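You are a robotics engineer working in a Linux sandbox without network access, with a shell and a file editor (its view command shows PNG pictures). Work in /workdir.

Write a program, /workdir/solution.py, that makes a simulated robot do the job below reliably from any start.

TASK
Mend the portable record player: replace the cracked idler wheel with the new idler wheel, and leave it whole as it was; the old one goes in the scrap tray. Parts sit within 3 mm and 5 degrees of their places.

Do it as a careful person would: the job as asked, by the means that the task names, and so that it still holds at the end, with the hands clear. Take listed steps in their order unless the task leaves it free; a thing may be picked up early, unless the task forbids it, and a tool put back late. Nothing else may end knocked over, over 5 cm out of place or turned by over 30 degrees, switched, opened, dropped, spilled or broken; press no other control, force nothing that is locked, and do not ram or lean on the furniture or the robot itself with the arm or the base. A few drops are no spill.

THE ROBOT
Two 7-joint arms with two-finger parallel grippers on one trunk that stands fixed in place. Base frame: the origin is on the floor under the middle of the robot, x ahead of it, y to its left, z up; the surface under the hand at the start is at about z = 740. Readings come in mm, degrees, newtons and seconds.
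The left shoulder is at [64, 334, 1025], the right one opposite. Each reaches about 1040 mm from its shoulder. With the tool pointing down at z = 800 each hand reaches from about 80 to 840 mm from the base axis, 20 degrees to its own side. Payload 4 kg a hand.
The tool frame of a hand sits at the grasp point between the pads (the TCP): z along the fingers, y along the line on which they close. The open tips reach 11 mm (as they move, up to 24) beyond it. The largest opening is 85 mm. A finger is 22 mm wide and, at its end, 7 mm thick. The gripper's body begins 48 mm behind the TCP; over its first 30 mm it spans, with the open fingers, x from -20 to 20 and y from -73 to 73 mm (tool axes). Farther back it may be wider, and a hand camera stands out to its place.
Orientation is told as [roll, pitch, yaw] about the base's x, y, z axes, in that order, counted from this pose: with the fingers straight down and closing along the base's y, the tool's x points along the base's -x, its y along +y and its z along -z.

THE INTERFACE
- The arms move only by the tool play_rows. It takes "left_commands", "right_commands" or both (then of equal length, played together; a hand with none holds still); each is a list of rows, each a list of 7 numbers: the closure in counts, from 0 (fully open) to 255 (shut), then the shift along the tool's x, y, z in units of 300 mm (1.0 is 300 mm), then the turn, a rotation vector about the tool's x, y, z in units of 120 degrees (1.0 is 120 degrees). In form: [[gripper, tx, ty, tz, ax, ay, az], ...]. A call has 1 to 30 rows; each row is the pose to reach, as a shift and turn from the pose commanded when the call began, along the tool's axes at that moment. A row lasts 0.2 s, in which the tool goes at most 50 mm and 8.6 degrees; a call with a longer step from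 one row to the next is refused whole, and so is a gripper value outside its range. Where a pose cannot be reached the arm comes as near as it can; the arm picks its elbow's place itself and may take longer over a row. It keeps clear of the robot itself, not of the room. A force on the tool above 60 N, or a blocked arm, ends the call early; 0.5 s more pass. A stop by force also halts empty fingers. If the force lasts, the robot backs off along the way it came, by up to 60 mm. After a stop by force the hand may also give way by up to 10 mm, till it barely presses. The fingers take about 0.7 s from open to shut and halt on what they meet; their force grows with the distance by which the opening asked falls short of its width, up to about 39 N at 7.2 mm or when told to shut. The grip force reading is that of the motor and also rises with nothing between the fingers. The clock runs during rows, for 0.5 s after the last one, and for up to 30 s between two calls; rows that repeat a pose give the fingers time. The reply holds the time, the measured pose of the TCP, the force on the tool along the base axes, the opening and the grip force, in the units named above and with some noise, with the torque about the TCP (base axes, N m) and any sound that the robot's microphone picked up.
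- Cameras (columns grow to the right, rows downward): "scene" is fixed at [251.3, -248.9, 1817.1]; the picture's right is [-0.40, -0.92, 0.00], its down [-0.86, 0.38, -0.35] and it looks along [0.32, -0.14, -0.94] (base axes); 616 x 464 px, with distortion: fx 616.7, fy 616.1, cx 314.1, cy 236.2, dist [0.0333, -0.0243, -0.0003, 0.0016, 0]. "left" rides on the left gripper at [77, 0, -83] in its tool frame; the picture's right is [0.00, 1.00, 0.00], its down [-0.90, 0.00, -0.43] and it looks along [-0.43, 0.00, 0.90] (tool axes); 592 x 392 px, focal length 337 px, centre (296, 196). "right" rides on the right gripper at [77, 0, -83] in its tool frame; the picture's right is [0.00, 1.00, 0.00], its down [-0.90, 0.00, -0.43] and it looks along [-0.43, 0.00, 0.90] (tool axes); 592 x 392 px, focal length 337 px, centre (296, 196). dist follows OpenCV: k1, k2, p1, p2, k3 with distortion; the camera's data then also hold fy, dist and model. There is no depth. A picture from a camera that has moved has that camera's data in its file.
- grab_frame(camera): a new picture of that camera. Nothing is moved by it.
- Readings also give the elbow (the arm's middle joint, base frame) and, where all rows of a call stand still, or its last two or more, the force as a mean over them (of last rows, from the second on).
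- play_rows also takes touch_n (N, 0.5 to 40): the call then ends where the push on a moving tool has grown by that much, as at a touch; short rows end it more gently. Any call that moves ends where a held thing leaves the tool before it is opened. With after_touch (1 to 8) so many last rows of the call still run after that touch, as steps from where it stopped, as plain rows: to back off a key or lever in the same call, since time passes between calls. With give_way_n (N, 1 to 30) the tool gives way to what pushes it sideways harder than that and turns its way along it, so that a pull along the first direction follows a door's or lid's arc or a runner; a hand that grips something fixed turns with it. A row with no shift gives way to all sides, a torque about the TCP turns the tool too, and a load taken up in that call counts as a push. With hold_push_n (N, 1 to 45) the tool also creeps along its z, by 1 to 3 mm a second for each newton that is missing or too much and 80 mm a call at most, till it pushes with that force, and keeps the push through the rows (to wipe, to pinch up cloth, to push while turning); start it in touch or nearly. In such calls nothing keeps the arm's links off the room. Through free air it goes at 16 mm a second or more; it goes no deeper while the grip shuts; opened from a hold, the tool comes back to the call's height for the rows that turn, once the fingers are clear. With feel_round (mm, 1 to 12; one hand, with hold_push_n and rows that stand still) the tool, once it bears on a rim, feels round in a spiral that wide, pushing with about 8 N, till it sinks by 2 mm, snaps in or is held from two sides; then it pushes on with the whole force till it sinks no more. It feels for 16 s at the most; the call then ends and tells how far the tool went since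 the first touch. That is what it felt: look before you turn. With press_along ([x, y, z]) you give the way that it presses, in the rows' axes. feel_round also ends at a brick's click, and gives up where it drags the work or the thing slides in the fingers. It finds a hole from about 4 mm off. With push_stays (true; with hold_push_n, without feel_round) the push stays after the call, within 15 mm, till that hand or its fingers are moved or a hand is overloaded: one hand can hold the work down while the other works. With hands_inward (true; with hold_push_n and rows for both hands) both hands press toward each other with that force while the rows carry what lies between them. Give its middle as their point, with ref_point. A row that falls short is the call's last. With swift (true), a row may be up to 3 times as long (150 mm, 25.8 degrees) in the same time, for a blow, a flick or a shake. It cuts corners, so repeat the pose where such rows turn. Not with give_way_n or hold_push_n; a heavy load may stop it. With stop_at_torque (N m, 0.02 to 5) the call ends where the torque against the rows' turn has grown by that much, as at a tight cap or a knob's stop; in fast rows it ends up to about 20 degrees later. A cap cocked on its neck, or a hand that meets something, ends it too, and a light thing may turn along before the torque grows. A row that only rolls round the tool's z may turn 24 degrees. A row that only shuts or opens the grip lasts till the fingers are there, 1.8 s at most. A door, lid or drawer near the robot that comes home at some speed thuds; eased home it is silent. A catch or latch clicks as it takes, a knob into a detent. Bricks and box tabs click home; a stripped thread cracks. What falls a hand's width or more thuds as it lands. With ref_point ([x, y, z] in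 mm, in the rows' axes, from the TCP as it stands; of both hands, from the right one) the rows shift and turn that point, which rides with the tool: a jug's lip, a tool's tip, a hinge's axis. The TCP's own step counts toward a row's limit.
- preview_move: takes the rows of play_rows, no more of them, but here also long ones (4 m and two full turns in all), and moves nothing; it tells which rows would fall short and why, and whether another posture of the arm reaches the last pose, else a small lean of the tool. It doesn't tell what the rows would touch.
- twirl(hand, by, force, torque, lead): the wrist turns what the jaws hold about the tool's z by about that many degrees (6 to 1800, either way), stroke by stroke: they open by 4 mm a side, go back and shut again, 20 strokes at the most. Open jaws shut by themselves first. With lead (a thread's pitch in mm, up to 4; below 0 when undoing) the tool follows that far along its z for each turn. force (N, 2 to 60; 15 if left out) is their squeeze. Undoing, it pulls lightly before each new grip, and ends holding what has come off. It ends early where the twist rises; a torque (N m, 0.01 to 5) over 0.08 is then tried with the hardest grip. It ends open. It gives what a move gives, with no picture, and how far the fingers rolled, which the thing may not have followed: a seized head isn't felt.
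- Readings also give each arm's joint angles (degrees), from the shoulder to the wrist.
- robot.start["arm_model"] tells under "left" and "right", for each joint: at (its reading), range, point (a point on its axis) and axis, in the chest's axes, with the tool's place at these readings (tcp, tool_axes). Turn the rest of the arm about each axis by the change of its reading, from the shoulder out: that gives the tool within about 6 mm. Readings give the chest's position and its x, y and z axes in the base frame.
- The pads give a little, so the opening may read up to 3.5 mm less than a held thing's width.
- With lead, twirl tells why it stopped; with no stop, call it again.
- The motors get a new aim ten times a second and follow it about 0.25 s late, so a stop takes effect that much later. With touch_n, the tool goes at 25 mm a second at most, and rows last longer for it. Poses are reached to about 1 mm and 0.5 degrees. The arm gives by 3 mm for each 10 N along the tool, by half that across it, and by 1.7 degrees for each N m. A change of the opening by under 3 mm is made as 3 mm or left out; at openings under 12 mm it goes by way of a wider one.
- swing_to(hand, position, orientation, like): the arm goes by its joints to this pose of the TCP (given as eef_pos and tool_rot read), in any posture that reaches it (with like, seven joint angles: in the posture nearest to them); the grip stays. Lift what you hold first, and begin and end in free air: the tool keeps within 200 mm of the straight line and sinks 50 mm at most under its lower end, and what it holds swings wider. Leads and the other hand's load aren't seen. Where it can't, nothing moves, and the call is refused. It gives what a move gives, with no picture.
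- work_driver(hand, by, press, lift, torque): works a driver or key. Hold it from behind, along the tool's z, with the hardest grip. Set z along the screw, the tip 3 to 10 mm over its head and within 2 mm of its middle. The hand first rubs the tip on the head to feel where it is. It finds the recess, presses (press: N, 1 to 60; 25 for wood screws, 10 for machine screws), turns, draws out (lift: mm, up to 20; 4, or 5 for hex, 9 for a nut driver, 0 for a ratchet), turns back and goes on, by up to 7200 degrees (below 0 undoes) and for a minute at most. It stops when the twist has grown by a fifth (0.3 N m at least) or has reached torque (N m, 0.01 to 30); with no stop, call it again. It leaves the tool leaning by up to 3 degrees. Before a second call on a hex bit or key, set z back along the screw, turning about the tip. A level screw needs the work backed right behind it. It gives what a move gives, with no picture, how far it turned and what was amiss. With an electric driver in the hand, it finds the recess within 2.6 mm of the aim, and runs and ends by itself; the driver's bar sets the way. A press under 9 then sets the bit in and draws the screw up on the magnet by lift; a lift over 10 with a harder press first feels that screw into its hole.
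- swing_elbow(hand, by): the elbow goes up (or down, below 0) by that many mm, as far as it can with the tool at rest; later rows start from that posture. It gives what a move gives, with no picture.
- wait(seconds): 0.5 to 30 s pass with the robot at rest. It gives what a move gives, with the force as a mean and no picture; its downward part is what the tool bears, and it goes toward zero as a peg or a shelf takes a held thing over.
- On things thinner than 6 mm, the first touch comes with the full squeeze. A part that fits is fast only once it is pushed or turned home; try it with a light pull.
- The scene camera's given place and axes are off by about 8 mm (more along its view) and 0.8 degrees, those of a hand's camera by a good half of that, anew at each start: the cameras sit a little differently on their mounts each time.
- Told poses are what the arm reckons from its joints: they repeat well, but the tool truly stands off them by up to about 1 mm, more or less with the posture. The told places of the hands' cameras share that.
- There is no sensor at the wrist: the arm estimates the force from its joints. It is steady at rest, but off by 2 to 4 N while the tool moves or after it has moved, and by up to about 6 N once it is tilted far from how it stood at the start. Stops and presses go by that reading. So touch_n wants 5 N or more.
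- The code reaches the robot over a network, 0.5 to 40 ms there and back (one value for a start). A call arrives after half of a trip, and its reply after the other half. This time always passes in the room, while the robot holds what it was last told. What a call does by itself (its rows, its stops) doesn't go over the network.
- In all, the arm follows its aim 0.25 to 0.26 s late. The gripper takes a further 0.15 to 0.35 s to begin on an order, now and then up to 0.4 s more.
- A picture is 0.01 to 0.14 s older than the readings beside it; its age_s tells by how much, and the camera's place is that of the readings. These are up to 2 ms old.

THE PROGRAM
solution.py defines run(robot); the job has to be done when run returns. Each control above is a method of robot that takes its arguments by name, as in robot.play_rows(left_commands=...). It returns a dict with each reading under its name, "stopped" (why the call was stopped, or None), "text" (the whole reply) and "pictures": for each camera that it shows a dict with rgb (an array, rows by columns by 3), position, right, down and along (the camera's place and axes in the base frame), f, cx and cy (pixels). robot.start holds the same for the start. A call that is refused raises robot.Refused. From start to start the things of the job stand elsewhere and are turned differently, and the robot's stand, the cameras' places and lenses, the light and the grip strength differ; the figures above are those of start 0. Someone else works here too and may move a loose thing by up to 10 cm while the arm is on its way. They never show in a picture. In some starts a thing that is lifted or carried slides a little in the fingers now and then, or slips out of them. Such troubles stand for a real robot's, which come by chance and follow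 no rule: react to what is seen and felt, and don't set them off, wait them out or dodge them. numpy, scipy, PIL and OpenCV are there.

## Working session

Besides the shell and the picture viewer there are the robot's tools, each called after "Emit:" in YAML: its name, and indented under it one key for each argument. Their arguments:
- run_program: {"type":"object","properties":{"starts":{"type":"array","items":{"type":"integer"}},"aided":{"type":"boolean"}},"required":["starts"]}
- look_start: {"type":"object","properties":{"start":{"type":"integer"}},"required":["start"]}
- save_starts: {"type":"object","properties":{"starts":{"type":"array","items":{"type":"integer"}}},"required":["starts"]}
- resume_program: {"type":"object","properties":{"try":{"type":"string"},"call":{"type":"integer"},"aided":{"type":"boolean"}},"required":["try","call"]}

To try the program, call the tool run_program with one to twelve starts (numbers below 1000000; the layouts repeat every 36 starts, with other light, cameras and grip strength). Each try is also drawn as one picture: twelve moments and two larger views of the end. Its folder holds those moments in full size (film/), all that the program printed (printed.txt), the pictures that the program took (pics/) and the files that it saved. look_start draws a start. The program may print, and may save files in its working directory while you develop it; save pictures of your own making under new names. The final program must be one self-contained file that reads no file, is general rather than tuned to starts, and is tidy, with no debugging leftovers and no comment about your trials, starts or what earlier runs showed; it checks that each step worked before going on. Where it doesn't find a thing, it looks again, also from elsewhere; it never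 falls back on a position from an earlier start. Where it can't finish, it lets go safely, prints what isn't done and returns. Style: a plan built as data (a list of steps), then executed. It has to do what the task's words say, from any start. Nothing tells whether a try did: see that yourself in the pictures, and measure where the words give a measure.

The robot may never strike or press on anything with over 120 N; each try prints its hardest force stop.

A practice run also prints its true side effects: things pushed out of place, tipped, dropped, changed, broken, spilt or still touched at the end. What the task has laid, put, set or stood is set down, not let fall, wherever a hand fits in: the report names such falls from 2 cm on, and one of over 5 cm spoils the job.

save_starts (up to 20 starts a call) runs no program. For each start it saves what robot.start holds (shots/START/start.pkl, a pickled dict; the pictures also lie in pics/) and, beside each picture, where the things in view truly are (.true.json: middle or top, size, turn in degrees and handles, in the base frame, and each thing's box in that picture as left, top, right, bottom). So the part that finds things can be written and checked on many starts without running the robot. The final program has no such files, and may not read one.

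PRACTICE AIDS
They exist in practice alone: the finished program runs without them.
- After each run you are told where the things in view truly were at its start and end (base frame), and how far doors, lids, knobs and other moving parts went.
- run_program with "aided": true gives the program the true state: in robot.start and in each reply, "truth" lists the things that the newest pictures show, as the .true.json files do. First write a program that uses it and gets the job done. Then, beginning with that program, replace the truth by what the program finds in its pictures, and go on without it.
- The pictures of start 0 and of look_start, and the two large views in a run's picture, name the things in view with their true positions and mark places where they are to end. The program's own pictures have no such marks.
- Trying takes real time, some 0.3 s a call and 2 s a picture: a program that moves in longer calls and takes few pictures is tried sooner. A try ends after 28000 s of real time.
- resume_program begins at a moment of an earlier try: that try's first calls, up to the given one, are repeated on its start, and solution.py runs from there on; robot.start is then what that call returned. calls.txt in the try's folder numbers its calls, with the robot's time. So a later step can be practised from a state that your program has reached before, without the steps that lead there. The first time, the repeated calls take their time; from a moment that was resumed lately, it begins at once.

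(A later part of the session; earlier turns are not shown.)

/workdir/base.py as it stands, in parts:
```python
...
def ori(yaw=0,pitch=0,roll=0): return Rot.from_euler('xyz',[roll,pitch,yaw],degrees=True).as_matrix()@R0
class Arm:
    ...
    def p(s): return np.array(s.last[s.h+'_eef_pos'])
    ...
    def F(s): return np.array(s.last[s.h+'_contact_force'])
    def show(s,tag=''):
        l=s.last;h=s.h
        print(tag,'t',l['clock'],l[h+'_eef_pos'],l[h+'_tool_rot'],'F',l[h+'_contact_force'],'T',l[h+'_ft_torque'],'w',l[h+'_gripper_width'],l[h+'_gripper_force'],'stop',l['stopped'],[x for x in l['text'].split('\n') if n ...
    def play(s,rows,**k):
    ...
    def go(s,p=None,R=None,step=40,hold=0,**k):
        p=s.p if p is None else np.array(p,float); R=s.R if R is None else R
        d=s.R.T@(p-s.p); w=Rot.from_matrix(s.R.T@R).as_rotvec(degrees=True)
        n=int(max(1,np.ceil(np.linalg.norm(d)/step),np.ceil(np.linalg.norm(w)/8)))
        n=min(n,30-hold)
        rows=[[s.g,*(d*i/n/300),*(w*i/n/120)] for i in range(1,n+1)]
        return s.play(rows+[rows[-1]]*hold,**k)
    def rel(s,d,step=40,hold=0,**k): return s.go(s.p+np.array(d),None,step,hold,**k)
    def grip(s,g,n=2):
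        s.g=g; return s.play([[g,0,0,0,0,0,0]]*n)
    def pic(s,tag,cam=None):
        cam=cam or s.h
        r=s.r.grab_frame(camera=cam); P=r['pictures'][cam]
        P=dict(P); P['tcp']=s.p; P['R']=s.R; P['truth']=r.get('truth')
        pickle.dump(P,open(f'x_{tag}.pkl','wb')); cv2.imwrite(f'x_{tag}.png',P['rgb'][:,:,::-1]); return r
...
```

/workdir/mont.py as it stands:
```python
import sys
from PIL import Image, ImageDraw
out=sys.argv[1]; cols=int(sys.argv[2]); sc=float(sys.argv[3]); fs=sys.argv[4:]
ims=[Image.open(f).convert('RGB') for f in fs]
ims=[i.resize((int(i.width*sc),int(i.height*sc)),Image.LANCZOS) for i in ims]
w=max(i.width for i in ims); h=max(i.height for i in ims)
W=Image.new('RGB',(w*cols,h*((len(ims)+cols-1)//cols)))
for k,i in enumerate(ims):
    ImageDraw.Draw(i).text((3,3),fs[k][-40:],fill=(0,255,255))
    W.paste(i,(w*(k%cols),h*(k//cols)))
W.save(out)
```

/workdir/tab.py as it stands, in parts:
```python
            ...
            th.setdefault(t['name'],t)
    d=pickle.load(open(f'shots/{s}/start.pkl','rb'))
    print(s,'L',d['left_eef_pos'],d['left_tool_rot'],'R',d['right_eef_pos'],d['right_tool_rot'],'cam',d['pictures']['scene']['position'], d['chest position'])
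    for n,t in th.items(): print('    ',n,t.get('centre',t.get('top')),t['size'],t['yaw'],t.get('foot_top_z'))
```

```bash
cd /workdir; sed -i "s/not x.startswith(('left_','right_','chest','clock'))/not x.startswith(('left','right','chest','clock','stopped'))/; s/'stop',l\['stopped'\]/'stop',(l['stopped'] or '')[:70]/" base.py; cd runs/004_start0; grep -v '^\[' printed.txt | sed 's/\["right joints allow[^"]*"//' | cut -c1-230; python3 ../../mont.py /tmp/a.png 3 1 x_[a-l].png;  python3 ../../mont.py /tmp/b.png 2 1.5 x_[m-p].png
```

```text
touch 85 t 9.7 [459.5, -199.7, 750.5] [0.0, 0.0, 0.0] F [-1.5, -0.6, 2.2] T [0.22, -0.23, 0.17] w 85.2 0.0 stop stopped in row 14 (right hand): the force on the tool changed by as much as was asked; the commanded pose now lies on 
  wait t 10.7 [459.6, -199.6, 750.5] [0.0, 0.0, 0.0] F [-1.5, -0.5, 2.1] T [0.22, -0.22, 0.16] w 85.2 0.4 stop None []
touch 60 t 15.8 [460.4, -199.4, 758.4] [0.0, 0.0, 0.0] F [0.0, -0.1, 2.2] T [0.03, -0.19, 0.12] w 60.5 0.2 stop stopped in row 10 (right hand): the force on the tool changed by as much as was asked; the commanded pose now lies on 
  wait t 16.8 [460.4, -199.5, 758.4] [0.0, 0.0, -0.1] F [0.1, -0.1, 1.9] T [0.01, -0.18, 0.12] w 60.5 0.1 stop None []
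touch 44 t 21.9 [459.6, -199.9, 761.5] [0.0, 0.0, 0.0] F [0.5, -1.6, 2.2] T [0.19, 0.0, 0.06] w 44.3 0.1 stop stopped in row 8 (right hand): the force on the tool changed by as much as was asked; the commanded pose now lies on the
  wait t 22.9 [459.5, -199.8, 761.5] [0.0, -0.1, 0.0] F [0.0, -1.6, 1.7] T [0.18, -0.05, 0.05] w 44.3 0.2 stop None []
touch 36 t 27.5 [460.5, -199.9, 762.5] [0.0, -0.1, 0.0] F [-0.4, -0.1, 0.2] T [0.0, -0.08, 0.04] w 36.3 0.2 stop stopped in row 7 (right hand): the force on the tool changed by as much as was asked; the commanded pose now lies on 
  wait t 28.5 [460.5, -199.8, 762.5] [0.1, -0.1, 0.0] F [-0.4, -0.2, -0.1] T [0.0, -0.09, 0.04] w 36.3 0.1 stop None []
touch 22 t 33.1 [460.0, -199.9, 763.8] [-0.2, -0.1, 0.0] F [-0.4, -0.4, 1.5] T [-0.05, -0.36, 0.19] w 22.0 0.0 stop stopped in row 7 (right hand): the force on the tool changed by as much as was asked; the commanded pose now lies 
  wait t 34.1 [460.0, -199.8, 763.8] [-0.2, -0.1, 0.0] F [-0.1, -0.1, 1.2] T [-0.06, -0.33, 0.19] w 22.0 0.0 stop None []
 t 41.4 [517.9, -459.4, 879.7] [0.0, -0.2, 0.2] F [-1.6, 0.2, 0.6] T [-0.02, -0.44, 0.12] w 45.3 0.0 stop None ]
grip t 42.9 [517.9, -459.5, 879.9] [0.0, -0.2, 0.2] F [-1.7, -0.6, 0.6] T [0.03, -0.43, 0.15] w 20.8 38.7 stop None ]
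pull t 43.8 [517.9, -459.5, 879.9] [0.0, -0.2, 0.2] F [-0.3, -0.6, -7.2] T [0.01, -0.44, 0.15] w 20.8 38.6 stop None ]
pull t 44.7 [518.0, -459.5, 879.9] [0.0, -0.2, 0.2] F [0.2, -0.6, -15.9] T [0.01, -0.45, 0.15] w 20.8 39.5 stop None ]
pull t 45.6 [517.6, -459.1, 889.6] [-0.2, 0.1, 0.2] F [0.4, -0.3, 0.2] T [0.01, 0.02, 0.04] w 20.8 39.4 stop None , 'heard: pop']
pull t 46.5 [518.2, -458.8, 891.7] [-0.3, 0.1, 0.2] F [-0.9, 0.4, -0.5] T [-0.11, -0.17, 0.05] w 20.8 38.7 stop None ]
pull t 47.4 [517.7, -459.2, 895.0] [-0.3, 0.1, 0.2] F [-0.6, -0.8, -1.4] T [0.01, -0.17, 0.02] w 20.8 38.2 stop None ]
pull t 48.4 [517.7, -459.2, 898.0] [-0.2, 0.1, 0.2] F [0.3, -1.3, -1.7] T [0.04, 0.03, -0.06] w 20.8 39.0 stop None ]
pull t 49.3 [517.4, -459.3, 901.0] [-0.2, 0.1, 0.2] F [-0.1, -1.5, -1.9] T [0.15, -0.02, -0.11] w 20.8 38.3 stop None ]
pull t 50.2 [517.5, -459.2, 904.1] [-0.2, 0.1, 0.2] F [0.2, -1.6, -1.6] T [0.22, 0.05, -0.03] w 20.8 38.5 stop None ]
 t 50.9 [517.5, -459.1, 934.5] [-0.3, 0.1, 0.2] F [-0.1, 0.4, -1.0] T [0.07, -0.02, -0.02] w 20.8 38.9 stop None ]
capdown t 54.6 [455.1, -185.1, 931.7] [0.1, 0.3, 0.2] F [0.0, -1.3, -0.6] T [0.15, -0.19, 0.04] w 20.8 38.8 stop None ['right hand out of reach, approached as far as the arm can: row 2 (row 2: the arm would meet the other arm; sho
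 t 62.0 [456.2, -459.0, 890.3] [-0.4, -34.9, 0.1] F [1.9, -1.7, 0.1] T [0.17, 0.15, 0.11] w 60.1 0.0 stop None ]
 t 66.1 [516.8, -459.1, 866.1] [0.0, -0.1, 0.2] F [0.5, -0.8, 0.8] T [-0.06, -0.15, 0.15] w 60.1 0.1 stop None ]
grip t 67.6 [517.4, -459.4, 866.6] [0.0, -0.1, -0.1] F [-0.7, 0.9, 1.4] T [-0.29, -0.3, 0.14] w 36.9 38.5 stop None ]
pull t 68.6 [517.0, -459.1, 870.7] [0.0, -0.1, -0.1] F [0.1, 0.9, -4.0] T [-0.26, -0.13, 0.09] w 36.9 38.4 stop None ]
pull t 69.5 [517.2, -459.0, 877.0] [0.0, -0.1, -0.1] F [-0.2, 0.6, -5.9] T [-0.15, -0.39, -0.06] w 36.9 38.5 stop None ]
pull t 70.4 [517.2, -459.2, 881.2] [0.0, -0.1, -0.1] F [-0.7, 0.6, -4.5] T [-0.16, -0.41, 0.0] w 36.9 39.5 stop None ]
pull t 71.3 [517.1, -459.2, 886.9] [0.0, -0.1, -0.1] F [-0.1, 0.6, -5.0] T [-0.09, -0.22, 0.03] w 36.9 38.9 stop None ]
pull t 72.2 [517.2, -459.6, 891.8] [0.0, -0.1, -0.1] F [-0.5, 0.3, -5.9] T [-0.01, -0.28, 0.16] w 36.9 39.1 stop None ]
pull t 73.1 [517.3, -459.5, 896.2] [0.0, -0.1, -0.1] F [-0.2, -1.1, -4.6] T [0.23, -0.08, 0.07] w 36.9 38.1 stop None ]
pull t 74.0 [517.2, -459.0, 901.7] [0.0, -0.1, -0.1] F [-1.2, -0.1, -5.2] T [0.06, -0.32, 0.01] w 36.9 38.4 stop None ]
pull t 74.9 [517.3, -459.2, 906.1] [0.0, -0.1, -0.1] F [-0.2, 0.8, -5.1] T [0.0, -0.12, 0.0] w 36.9 38.9 stop None ]
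 t 75.7 [517.6, -459.9, 947.4] [0.0, -0.1, -0.1] F [2.0, -1.5, -4.3] T [0.22, 0.19, 0.0] w 36.9 39.5 stop None ]
platdown t 82.3 [450.8, -210.0, 788.6] [0.1, 0.1, -0.1] F [0.1, 0.7, -2.1] T [-0.14, -0.13, -0.03] w 36.9 38.1 stop stopped in row 14 (right hand): the force on the tool changed by as much as was asked; the commanded pose now lies
 t 91.0 [457.3, -459.5, 880.4] [-0.4, -35.0, 0.3] F [0.6, -0.7, 0.3] T [-0.06, -0.15, 0.05] w 85.2 0.0 stop None ]
 t 93.3 [487.1, -479.2, 890.2] [0.1, -34.7, -69.9] F [0.3, -1.4, 0.4] T [0.16, -0.25, 0.16] w 85.2 0.0 stop None ]
```

View /tmp/a.png

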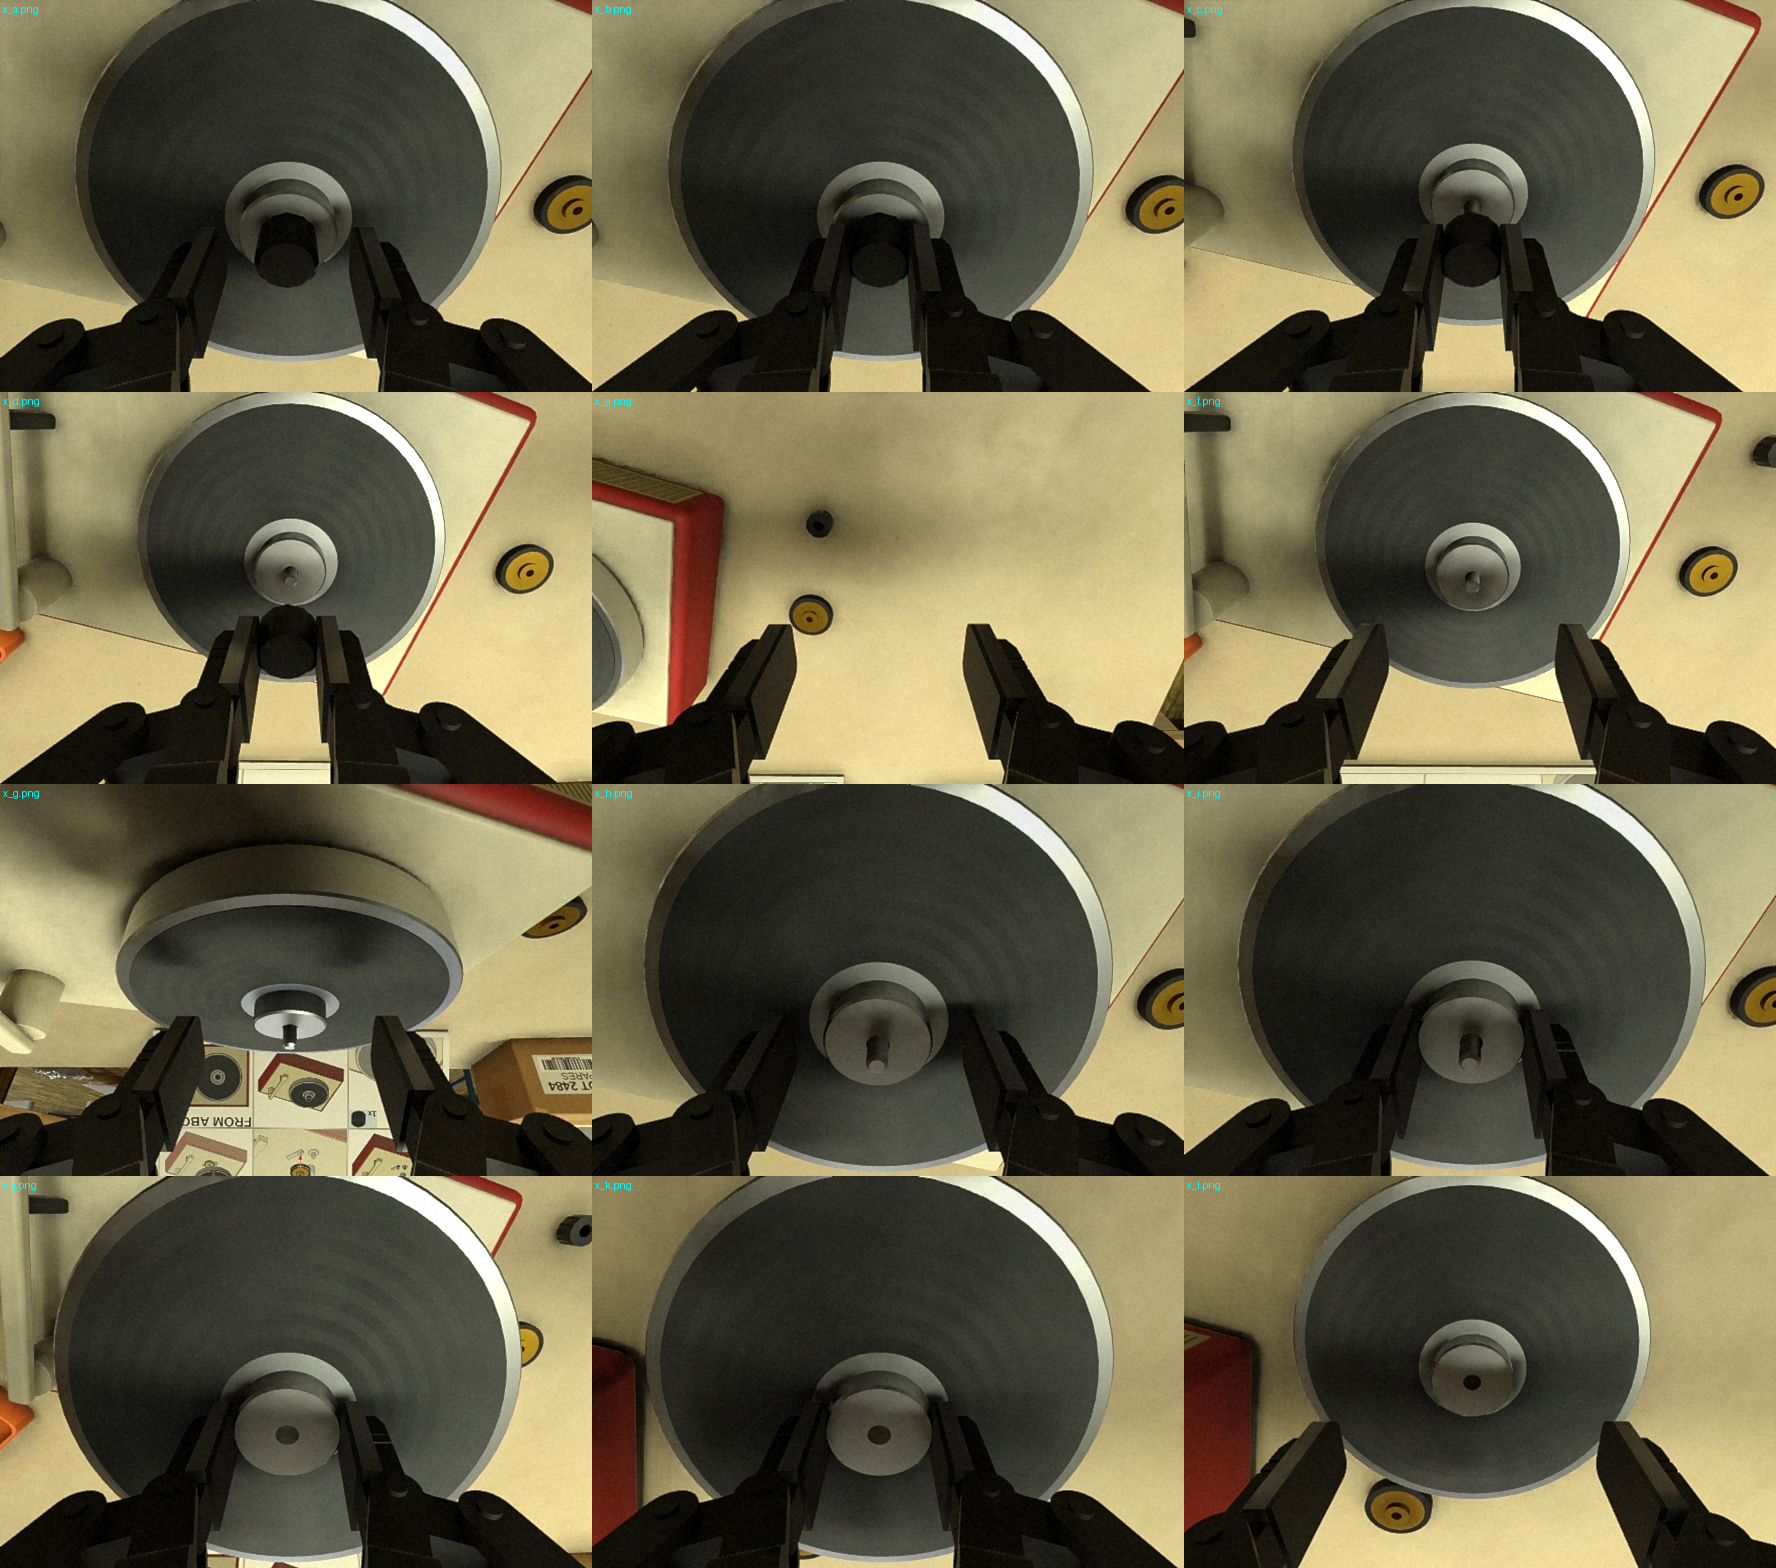

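View /tmp/b.png

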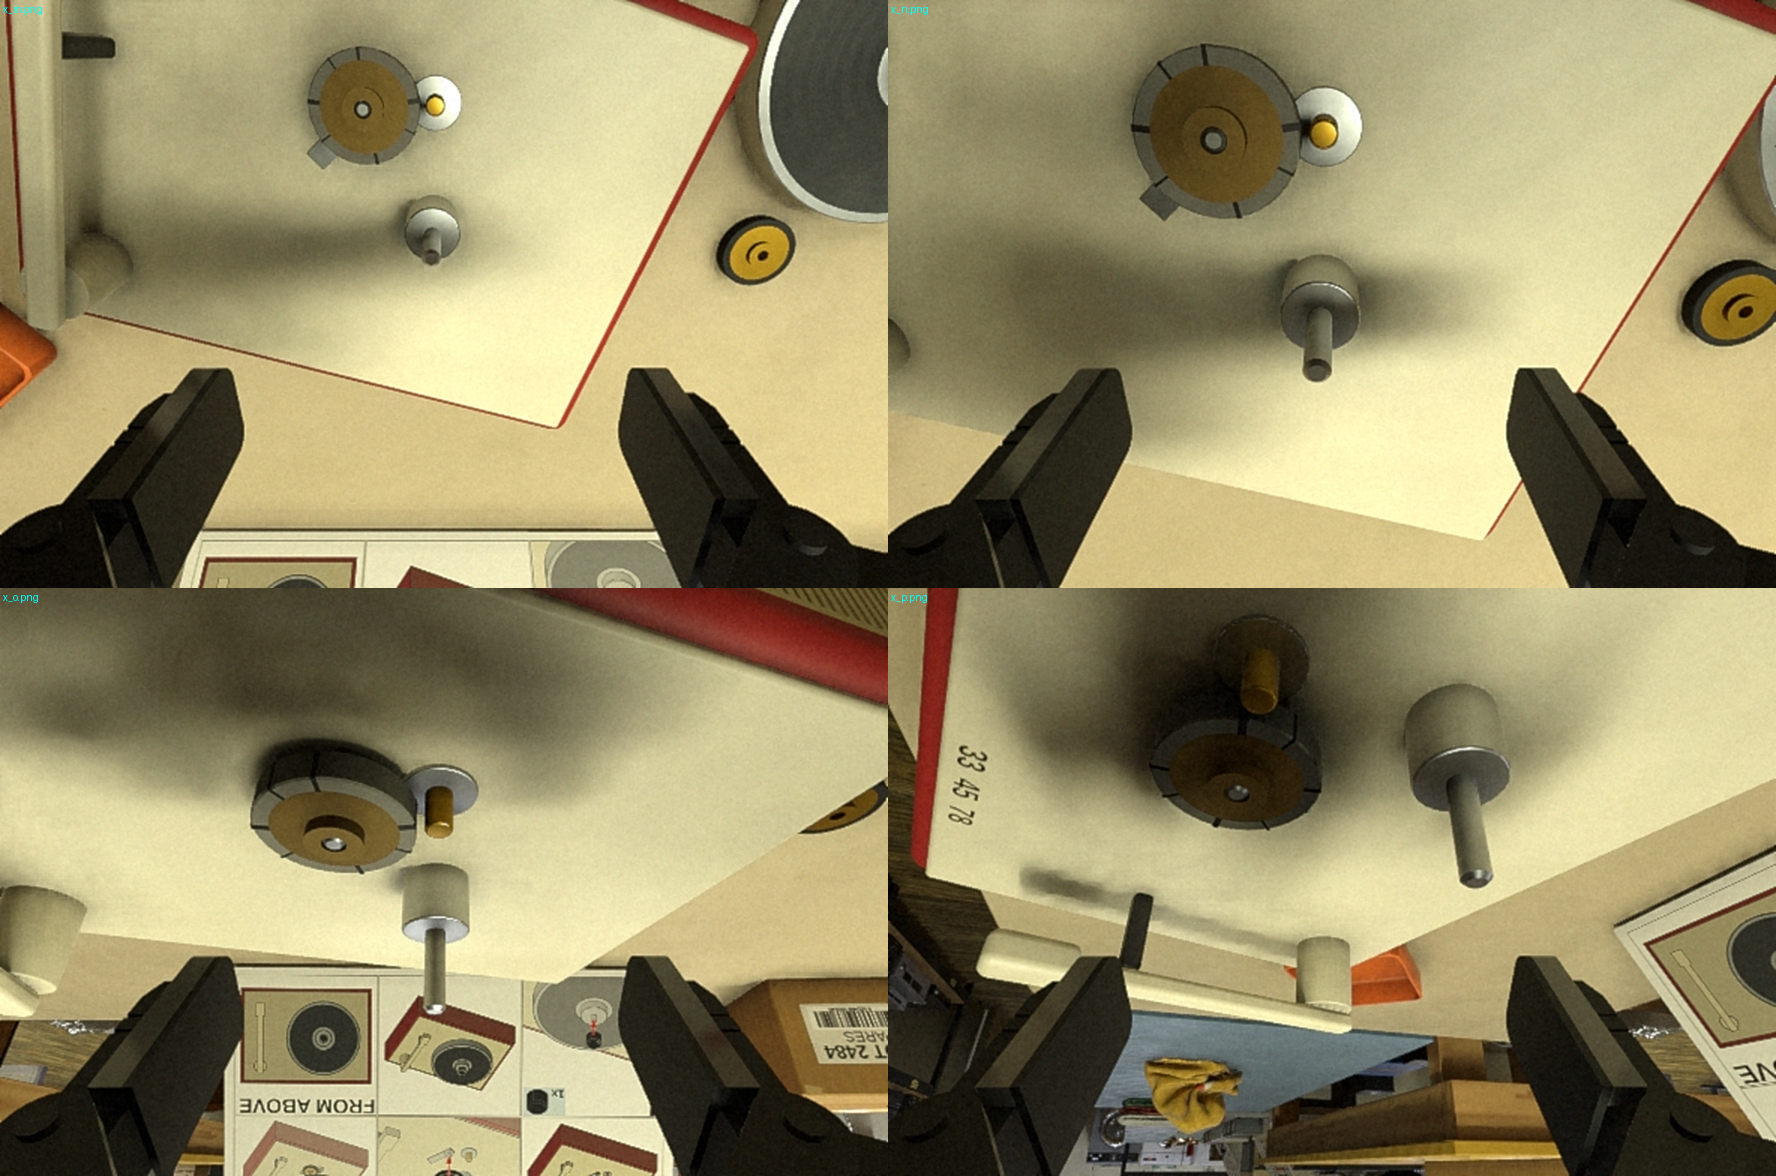

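```bash
cd /workdir; cat > rect0.py <<'E'
import pickle,numpy as np,cv2
def proj(P,X):
    d=X-P['position']; z=d@P['along']; x=d@P['right']/z; y=d@P['down']/z
    if 'dist' in P:
        k1,k2,p1,p2,k3=P['dist']; r2=x*x+y*y; s=1+k1*r2+k2*r2**2+k3*r2**3
        x,y=x*s+2*p1*x*y+p2*(r2+2*x*x), y*s+p1*(r2+2*y*y)+2*p2*x*y
    return P['cx']+P['f']*x, P['cy']+P.get('fy',P['f'])*y
tiles=[]
for s in range(26):
    d=pickle.load(open(f'shots/{s}/start.pkl','rb'))
    print(s,[(c,p['rgb'].shape[:2],p['f'],p['cx'],p['cy'],p.get('model'),p.get('dist')) for c,p in d['pictures'].items() if c=='right'], d['pictures']['scene'].get('model'))
    P=d['pictures']['scene']
    xs=np.arange(1200,200,-4.); ys=np.arange(400,-1300,-4.)
    X=np.stack([*np.meshgrid(xs,ys,indexing='ij'),np.full((len(xs),len(ys)),740.)],-1)
    u,v=proj(P,X); im=cv2.remap(P['rgb'],u.astype('f4'),v.astype('f4'),1)
    for x in (400,600,800,1000): im[int((1200-x)/4),::3]=(0,255,255)
    for y in (200,0,-400,-800): im[::3,int((400-y)/4)]=(0,255,255)
    cv2.putText(im,str(s),(5,20),0,.7,(255,0,255),2)
    tiles.append(im)
tiles+= [tiles[0]*0]*2
cv2.imwrite('/tmp/a.png',np.vstack([np.hstack(tiles[i*4:i*4+4]) for i in range(7)])[:,:,::-1])
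E
python3 rect0.py
```

```text
0 [('right', (392, 592), 337.2, 296.0, 196.0, None, None)] radial
1 [('right', (392, 592), 337.2, 296.0, 196.0, None, None)] radial
2 [('right', (392, 592), 337.2, 296.0, 196.0, None, None)] radial
3 [('right', (392, 592), 337.2, 296.0, 196.0, None, None)] radial
4 [('right', (392, 592), 337.2, 296.0, 196.0, None, None)] radial
5 [('right', (392, 592), 337.2, 296.0, 196.0, None, None)] radial
6 [('right', (392, 592), 337.2, 296.0, 196.0, None, None)] radial
7 [('right', (392, 592), 337.2, 296.0, 196.0, None, None)] radial
8 [('right', (392, 592), 337.2, 296.0, 196.0, None, None)] radial
9 [('right', (392, 592), 337.2, 296.0, 196.0, None, None)] radial
10 [('right', (392, 592), 337.2, 296.0, 196.0, None, None)] radial
11 [('right', (392, 592), 337.2, 296.0, 196.0, None, None)] radial
12 [('right', (392, 592), 337.2, 296.0, 196.0, None, None)] radial
13 [('right', (392, 592), 337.2, 296.0, 196.0, None, None)] radial
14 [('right', (392, 592), 337.2, 296.0, 196.0, None, None)] radial
15 [('right', (392, 592), 337.2, 296.0, 196.0, None, None)] radial
16 [('right', (392, 592), 337.2, 296.0, 196.0, None, None)] radial
17 [('right', (392, 592), 337.2, 296.0, 196.0, None, None)] radial
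18 [('right', (392, 592), 337.2, 296.0, 196.0, None, None)] radial
19 [('right', (392, 592), 337.2, 296.0, 196.0, None, None)] radial
20 [('right', (392, 592), 337.2, 296.0, 196.0, None, None)] radial
21 [('right', (392, 592), 337.2, 296.0, 196.0, None, None)] radial
22 [('right', (392, 592), 337.2, 296.0, 196.0, None, None)] radial
23 [('right', (392, 592), 337.2, 296.0, 196.0, None, None)] radial
24 [('right', (392, 592), 337.2, 296.0, 196.0, None, None)] radial
25 [('right', (392, 592), 337.2, 296.0, 196.0, None, None)] radial
```

View /tmp/a.png

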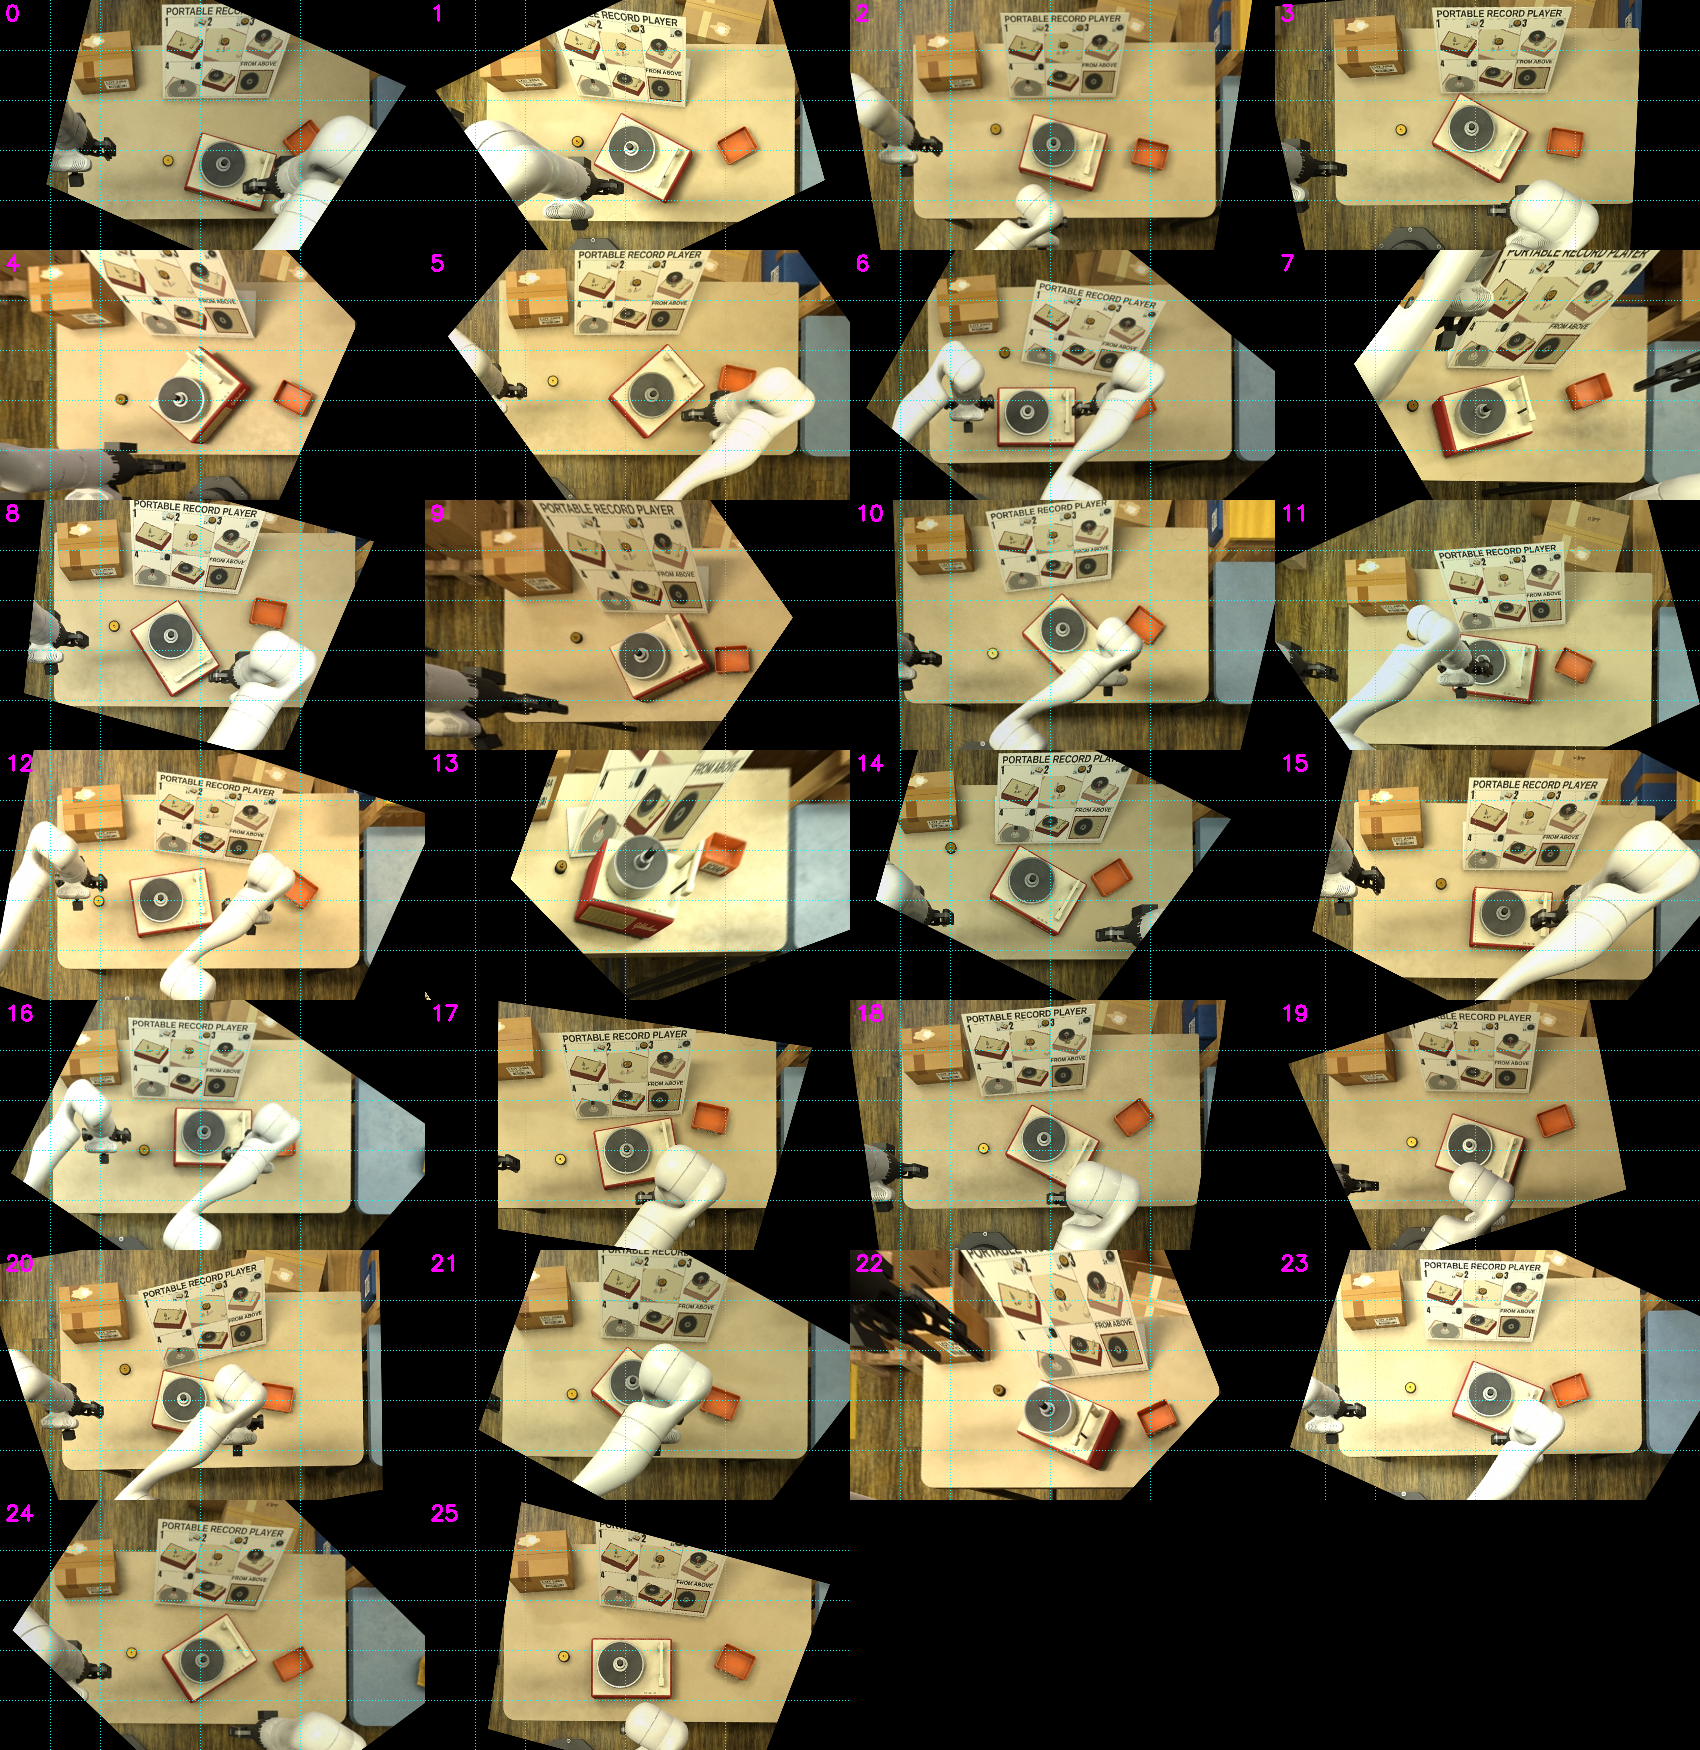

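```bash
cd /workdir; python3 - <<'E'
import pickle
for s in range(26):
    d=pickle.load(open(f'shots/{s}/start.pkl','rb')); print(s,d['right_joint angles'],d['left_joint angles'])
E
cat > e3.py <<'E'
def G(w): return (85-w)/85*255
def run(robot):
    a=Arm(robot); l=Arm(robot,'left')
    T={t['name']:t for t in robot.start['truth']}
    def upd(r):
        for t in r['truth']:
            if t['name'] in T and T[t['name']].get('centre')!=t.get('centre'): print('   truth',t['name'],t.get('centre'),t.get('tilt'))
            T[t['name']]=t
    def pic(t): upd(a.pic(t))
    def C(n): return np.array(T[n].get('centre',T[n].get('top')))
    def fine(p,R):
        a.go(p,R)
        for i in range(3):
            if np.linalg.norm(a.p-p)<.35: break
            a.go(p,R)
    l.go([l.p[0],l.p[1]+60,1150]); l.go([400,420,1150]); l.show('left'); a.last=l.last
    a.go([a.p[0],a.p[1],1120])
    for k,y in enumerate((-700,-420,-120)):
        a.go([430,y,1120],ori(0 if k<2 else 15)); a.show('survey'); pic(f's{k}')
    c=C('spindle cap'); psi=T['portable record player']['yaw']+170
    for k,(yaw,z,dx,dy,pit) in enumerate([(0,980,0,0,0),(0,900,0,0,0),(90,900,0,0,0),(90,980,0,0,0),(180,940,0,0,0),(135,930,-40,40,0),(45,930,40,40,0),(0,900,-30,0,-25)]):
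        a.go([c[0]+dx,c[1]+dy,z],ori(yaw,pit)); a.show('cal'); pic(f'c{k}')
    R=ori(psi); a.g=G(45)
    a.go([c[0],c[1],910],R); fine([c[0],c[1],880],R); pic('cap0'); a.grip(255); a.show('grip')
    a.rel([0,0,25],step=2); a.show('pull'); pic('cap1')
    w=C('new idler wheel')
    capspot=np.array([w[0]-50,w[1]+130]); plspot=np.array([w[0]-125,w[1]+40])
    a.go([*capspot,905]); a.go([*capspot,775]); pic('cap2'); a.rel([0,0,-15],step=1.5,touch_n=6); a.show('capdown')
    a.grip(G(50)); a.rel([0,0,20]); pic('cap3'); a.rel([0,0,50]); pic('cap4')
    a.go([*capspot,910]); a.g=G(60); a.go([c[0],c[1],910],R); pic('pl0'); a.go([c[0],c[1],910],ori(psi+90)); pic('pl1');a.go([c[0],c[1],900],R)
    fine([c[0],c[1],864],R); pic('pl2'); a.grip(255); a.show('grip'); a.rel([0,0,60],step=6); a.show(); pic('pl3')
    a.go([*plspot,924],R,step=25); a.go([*plspot,795],R); a.rel([0,0,-15],step=1.5,touch_n=6); a.show('pldown')
    a.grip(G(60)); a.rel([0,0,40]); pic('pl4'); a.go([*plspot,920])
    a.go([c[0],c[1],940],R); pic('o0'); o=C('cracked idler wheel')
    a.go([o[0],o[1],890],ori(psi+90)); pic('o1'); a.go([o[0],o[1],890],ori(psi-45)); pic('o1b');a.go([o[0],o[1],890],R); pic('o2')
    a.go([o[0],o[1],865],R); pic('o3'); fine([o[0],o[1],841.5],R); pic('o4'); a.grip(255); a.show('grip'); pic('o5')
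    for i in range(4): a.rel([0,0,3],step=1.5); a.show('pull')
    a.rel([0,0,30]); pic('o6'); a.rel([0,0,40]); pic('o7')
    t=C('idler scrap'); d=t[:2]-[60,-330]; az=np.arctan2(d[1],d[0]); 
    Rt=Rot.from_rotvec(np.radians(18)*np.array([np.sin(az),-np.cos(az),0])).as_matrix()@ori(np.degrees(az)+180)
    a.go([*(t[:2]-d*.15),920],Rt); a.go([t[0],t[1],850],Rt); a.show('tray'); pic('t0'); a.go([t[0],t[1],785],Rt); a.rel([0,0,-25],step=1.5,touch_n=6); a.show('tray down')
    a.grip(G(54)); a.rel([0,0,50]); pic('t1'); a.go([*(t[:2]-d*.15),920],Rt); pic('t2')
    a.g=G(64); a.go([o[0],o[1],920],R); pic('p0'); a.go([o[0],o[1],880],ori(psi+90)); pic('p1'); a.go([o[0],o[1],880],ori(psi-45)); pic('p1b'); a.go([o[0],o[1],865],R); pic('p2'); a.go([o[0],o[1],920],R)
    Rw=ori(T['portable record player']['yaw']+180)
    a.go([w[0],w[1],920],Rw); pic('w0'); w=C('new idler wheel'); a.go([w[0],w[1],830],Rw); pic('w1'); w=C('new idler wheel'); a.go([w[0],w[1],790],Rw); pic('w2')
    fine([w[0],w[1],763.5],Rw); a.grip(255); a.show('grip'); pic('w3'); a.go([w[0],w[1],900],Rw); pic('w4'); a.go([o[0],o[1],900],R); pic('w5')
    off=C('new idler wheel')[:2]-a.p[:2]; print('off',off)
    fine([o[0],o[1],860],R); pic('w6')
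    for i in range(12):
        a.rel([0,0,-2],step=1); a.show('ins')
        if a.F[2]>22: break
    pic('w7'); a.grip(G(60)); a.rel([0,0,25]); pic('w8'); a.rel([0,0,50]); pic('w9')
    a.go([*plspot,920],R); pic('q0'); p=C('silver platter'); a.go([p[0],p[1],820],R); fine([p[0],p[1],786],R); a.grip(255); a.show('grip'); a.go([p[0],p[1],924],R,step=20); pic('q1')
    a.go([c[0]*.4+p[0]*.6,c[1]*.4+p[1]*.6,924],R,step=25); pic('q2')
    a.go([c[0],c[1],924],R,step=25); fine([c[0],c[1],900],R); pic('q3')
    for i in range(14):
        a.rel([0,0,-3],step=1.5); a.show('ins')
        if a.F[2]>12: break
    pic('q4'); a.grip(G(60)); a.rel([0,0,50]); pic('q5'); a.g=G(45)
    a.go([*capspot,915],R); pic('r0'); p=C('spindle cap'); a.go([p[0],p[1],800],R); fine([p[0],p[1],767],R); a.grip(255); a.show('grip'); a.go([p[0],p[1],915],R); pic('r1')
    a.go([c[0],c[1],915],R); pic('r2'); fine([c[0],c[1],897],R); pic('r3')
    for i in range(16):
        a.rel([0,0,-2],step=1); a.show('ins')
        if a.F[2]>38: break
    pic('r4'); a.grip(G(45)); a.rel([0,0,30]); pic('r5'); a.rel([0,0,100]); pic('r6')
E
cat base.py e3.py > solution.py
```

```text
0 [-3.1, 5.5, 30.7, 84.4, -2.8, 90.8, -146.3] [45.3, 38.3, 2.9, 31.3, -1.9, 110.3, 136.3]
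1 [48.7, 15.2, 89.1, 87.0, -15.5, 92.6, -140.2] [36.7, 48.7, -11.8, 36.2, 8.9, 95.4, 136.3]
2 [-82.2, -23.2, -39.4, 108.4, -14.4, 89.9, -134.8] [43.8, 35.1, 3.4, 37.2, -2.0, 107.7, 138.4]
3 [-4.8, 4.2, 27.0, 83.1, -1.9, 93.2, -148.4] [39.9, 33.9, -4.5, 39.7, 2.6, 106.5, 137.1]
4 [-16.0, 4.7, 20.4, 101.2, -1.7, 74.4, -143.2] [42.8, 37.0, -2.6, 33.9, 1.6, 109.1, 135.7]
5 [-10.2, 26.9, 33.5, 74.3, -14.5, 83.0, -137.4] [27.9, 41.9, -18.5, 42.9, 12.3, 96.6, 139.6]
6 [19.2, 13.3, 49.8, 91.2, -10.3, 80.3, -148.3] [45.9, 38.0, -2.1, 50.0, 1.3, 92.0, 132.5]
7 [-15.1, 24.6, 31.4, 75.8, -12.6, 83.0, -134.3] [31.7, 42.1, -9.8, 41.4, 6.6, 96.8, 141.8]
8 [26.9, 17.4, 57.7, 87.5, -14.6, 83.0, -148.5] [26.8, 38.5, -13.2, 45.0, 8.2, 97.4, 144.0]
9 [-52.9, -5.9, -21.9, 100.1, -2.2, 85.5, -148.8] [46.7, 37.9, 0.1, 48.1, -0.1, 94.1, 133.4]
10 [-20.0, 23.2, 25.7, 74.6, -10.0, 84.4, -135.2] [49.2, 36.1, 10.6, 45.9, -6.2, 98.4, 138.4]
11 [11.1, 9.6, 42.4, 90.2, -6.5, 82.8, -148.3] [52.5, 28.8, 0.1, 48.3, 0.0, 103.0, 127.5]
12 [13.3, 22.5, 51.9, 81.5, -17.5, 84.5, -141.9] [31.2, 40.5, -7.6, 43.2, 5.0, 96.5, 143.6]
13 [-11.8, 20.5, 29.6, 81.1, -10.1, 81.1, -138.6] [46.9, 37.6, 1.1, 48.1, -0.7, 94.3, 133.9]
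14 [24.3, 13.2, 58.9, 80.1, -11.3, 92.8, -146.7] [38.7, 28.9, 0.4, 50.1, -0.2, 101.0, 141.6]
15 [-3.2, 9.9, 39.6, 79.0, -6.3, 93.3, -138.0] [44.7, 37.7, 2.1, 32.4, -1.4, 109.8, 136.4]
16 [10.4, 23.0, 49.5, 82.2, -17.3, 82.8, -141.0] [36.7, 48.8, -11.8, 36.1, 8.8, 95.6, 136.3]
17 [-8.3, 4.7, 26.4, 89.7, -2.1, 86.0, -145.2] [27.8, 40.9, -43.0, 51.3, 26.8, 95.8, 119.9]
18 [-1.9, 4.8, 20.4, 81.7, -1.7, 93.7, -157.8] [36.0, 32.8, -12.0, 42.1, 6.7, 105.6, 135.8]
19 [23.9, 13.9, 56.3, 86.9, -11.6, 85.3, -147.3] [46.1, 37.7, -1.2, 50.5, 0.7, 91.7, 133.0]
20 [-2.6, 11.9, 39.2, 78.2, -7.5, 92.4, -139.1] [47.0, 38.0, 0.8, 45.9, -0.5, 96.1, 133.6]
21 [25.9, 15.4, 58.8, 85.1, -13.1, 86.9, -147.4] [41.4, 33.3, 0.1, 40.6, -0.1, 106.1, 138.7]
22 [3.9, 15.3, 44.6, 76.6, -10.7, 92.3, -140.8] [39.7, 33.6, -4.6, 40.2, 2.6, 106.3, 137.3]
23 [-0.6, 6.3, 32.0, 85.6, -3.4, 89.0, -147.6] [41.1, 30.9, 2.3, 46.8, -1.2, 102.4, 140.7]
24 [-30.8, -0.9, 1.3, 99.5, 0.0, 81.3, -147.9] [42.6, 37.0, -3.0, 34.0, 1.8, 109.0, 135.7]
25 [-44.1, -4.9, -14.1, 109.5, -1.2, 75.1, -149.6] [43.4, 34.6, 3.2, 38.2, -1.9, 107.3, 138.7]
```

Emit:
run_program:
  starts: [0]
  aided: true

```text
start 0: the program ran to its end; ended at 216 s after 214 calls; force stops 0; side effects: none; picture: runs/005_start0/film.png
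truly, at the start (base frame, mm): portable record player middle [500.0, -496.0, 801.0], turned -107.0 degrees; new idler wheel middle [558.0, -260.0, 746.0], turned -90.0 degrees; silver platter middle [517.0, -459.0, 835.0], turned -107.0 degrees; spindle cap middle [517.0, -459.0, 861.0], turned -107.0 degrees; idler scrap top [632.0, -795.0, 744.0], turned -52.0 degrees
truly, at the end (base frame, mm): portable record player middle [500.0, -496.0, 801.0], turned -107.0 degrees; new idler wheel middle [466.0, -486.0, 825.0], turned -100.0 degrees; silver platter middle [516.0, -459.0, 835.0], turned -111.0 degrees; spindle cap middle [516.0, -459.0, 861.0], turned -118.0 degrees; cracked idler wheel middle [637.0, -798.0, 750.0], turned -28.0 degrees; idler scrap top [632.0, -795.0, 744.0], turned -52.0 degrees; leaflet middle [902.0, -452.0, 873.0], turned -90.0 degrees; scrap tray middle [632.0, -795.0, 755.0], turned -52.0 degrees
, -0.09, 0.03] w 37.5 39.0 stop  []
ins t 178.8 [516.8, -459.0, 864.0] [0.0, -0.1, 63.3] F [-4.4, 2.8, 4.0] T [-0.28, -0.06, 0.04] w 37.5 39.5 stop  []
ins t 179.8 [516.7, -459.0, 864.0] [-0.1, -0.2, 63.3] F [-6.5, 3.2, 9.8] T [-0.25, -0.12, 0.05] w 37.5 38.8 stop  []
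   truth silver platter [516.0, -459.0, 835.0] 0
grip t 188.6 [508.1, -129.9, 766.8] [0.1, -0.1, 62.6] F [-1.3, 0.1, 1.7] T [-0.19, -0.31, 0.23] w 21.1 38.5 stop  []
   truth spindle cap [508.0, -130.0, 900.0] 0
   truth spindle cap [516.0, -459.0, 900.0] 0
   truth spindle cap [517.0, -459.0, 881.0] 0
ins t 198.3 [517.4, -458.8, 894.4] [-0.1, 0.0, 63.1] F [-0.1, -0.3, 0.3] T [-0.07, -0.24, 0.16] w 20.8 38.5 stop  []
ins t 199.2 [516.7, -458.5, 892.3] [-0.1, -0.1, 63.1] F [-0.7, -1.0, 0.4] T [0.09, -0.22, 0.1] w 20.8 38.5 stop  []
ins t 200.1 [517.1, -458.8, 890.3] [-0.1, 0.0, 63.1] F [-1.7, 0.4, 0.4] T [-0.1, -0.38, 0.17] w 20.8 38.5 stop  []
ins t 201.0 [517.0, -458.9, 888.3] [-0.1, 0.0, 63.1] F [-1.2, 0.7, 1.0] T [-0.15, -0.33, 0.25] w 20.8 38.7 stop  []
ins t 201.9 [517.3, -458.8, 886.0] [-0.1, 0.0, 63.1] F [-0.8, 0.6, 0.0] T [-0.22, -0.3, 0.17] w 20.8 38.3 stop  []
ins t 202.8 [517.0, -458.8, 885.1] [-0.1, 0.0, 63.0] F [-1.5, 0.5, 2.8] T [-0.21, -0.21, 0.2] w 20.8 38.7 stop  []
ins t 203.7 [516.5, -458.9, 882.7] [-0.1, 0.0, 63.1] F [-1.1, -0.2, 0.6] T [-0.14, -0.1, 0.19] w 20.8 38.9 stop  []
ins t 204.6 [516.5, -459.0, 880.3] [-0.1, -0.1, 63.0] F [-0.8, 0.2, -0.2] T [-0.13, -0.14, 0.14] w 20.8 38.5 stop  []
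ins t 205.5 [516.5, -459.0, 878.8] [-0.1, -0.1, 63.1] F [-0.9, -0.3, -0.6] T [-0.11, -0.21, 0.11] w 20.8 38.7 stop  []
ins t 206.4 [516.8, -459.0, 877.7] [-0.1, -0.1, 63.1] F [-1.4, -0.4, 2.6] T [-0.04, -0.22, 0.12] w 20.8 38.6 stop  []
ins t 207.3 [516.8, -459.0, 877.6] [-0.2, -0.1, 63.0] F [-2.2, 0.1, 6.4] T [-0.09, -0.19, 0.12] w 20.8 38.5 stop  []
ins t 208.2 [516.8, -459.1, 877.5] [-0.2, -0.1, 63.0] F [-3.2, 0.3, 10.1] T [-0.07, -0.15, 0.12] w 20.8 39.3 stop  []
ins t 209.1 [516.7, -459.1, 877.5] [-0.2, -0.2, 63.0] F [-4.3, 0.7, 13.9] T [-0.05, -0.15, 0.12] w 20.8 38.7 stop  []
ins t 210.0 [516.7, -459.1, 877.4] [-0.3, -0.2, 63.0] F [-5.3, 0.8, 17.9] T [-0.02, -0.11, 0.11] w 20.8 38.7 stop  []
ins t 210.9 [516.1, -459.0, 876.4] [-0.1, -0.2, 63.0] F [-6.1, 1.4, 20.3] T [0.01, 0.01, 0.11] w 20.8 38.9 stop  ['heard: snap']
ins t 211.8 [516.1, -459.0, 876.4] [-0.1, -0.2, 63.0] F [-7.9, 2.0, 24.3] T [0.02, 0.09, 0.15] w 20.8 38.7 stop  []
   truth spindle cap [516.0, -459.0, 861.0] 0
```

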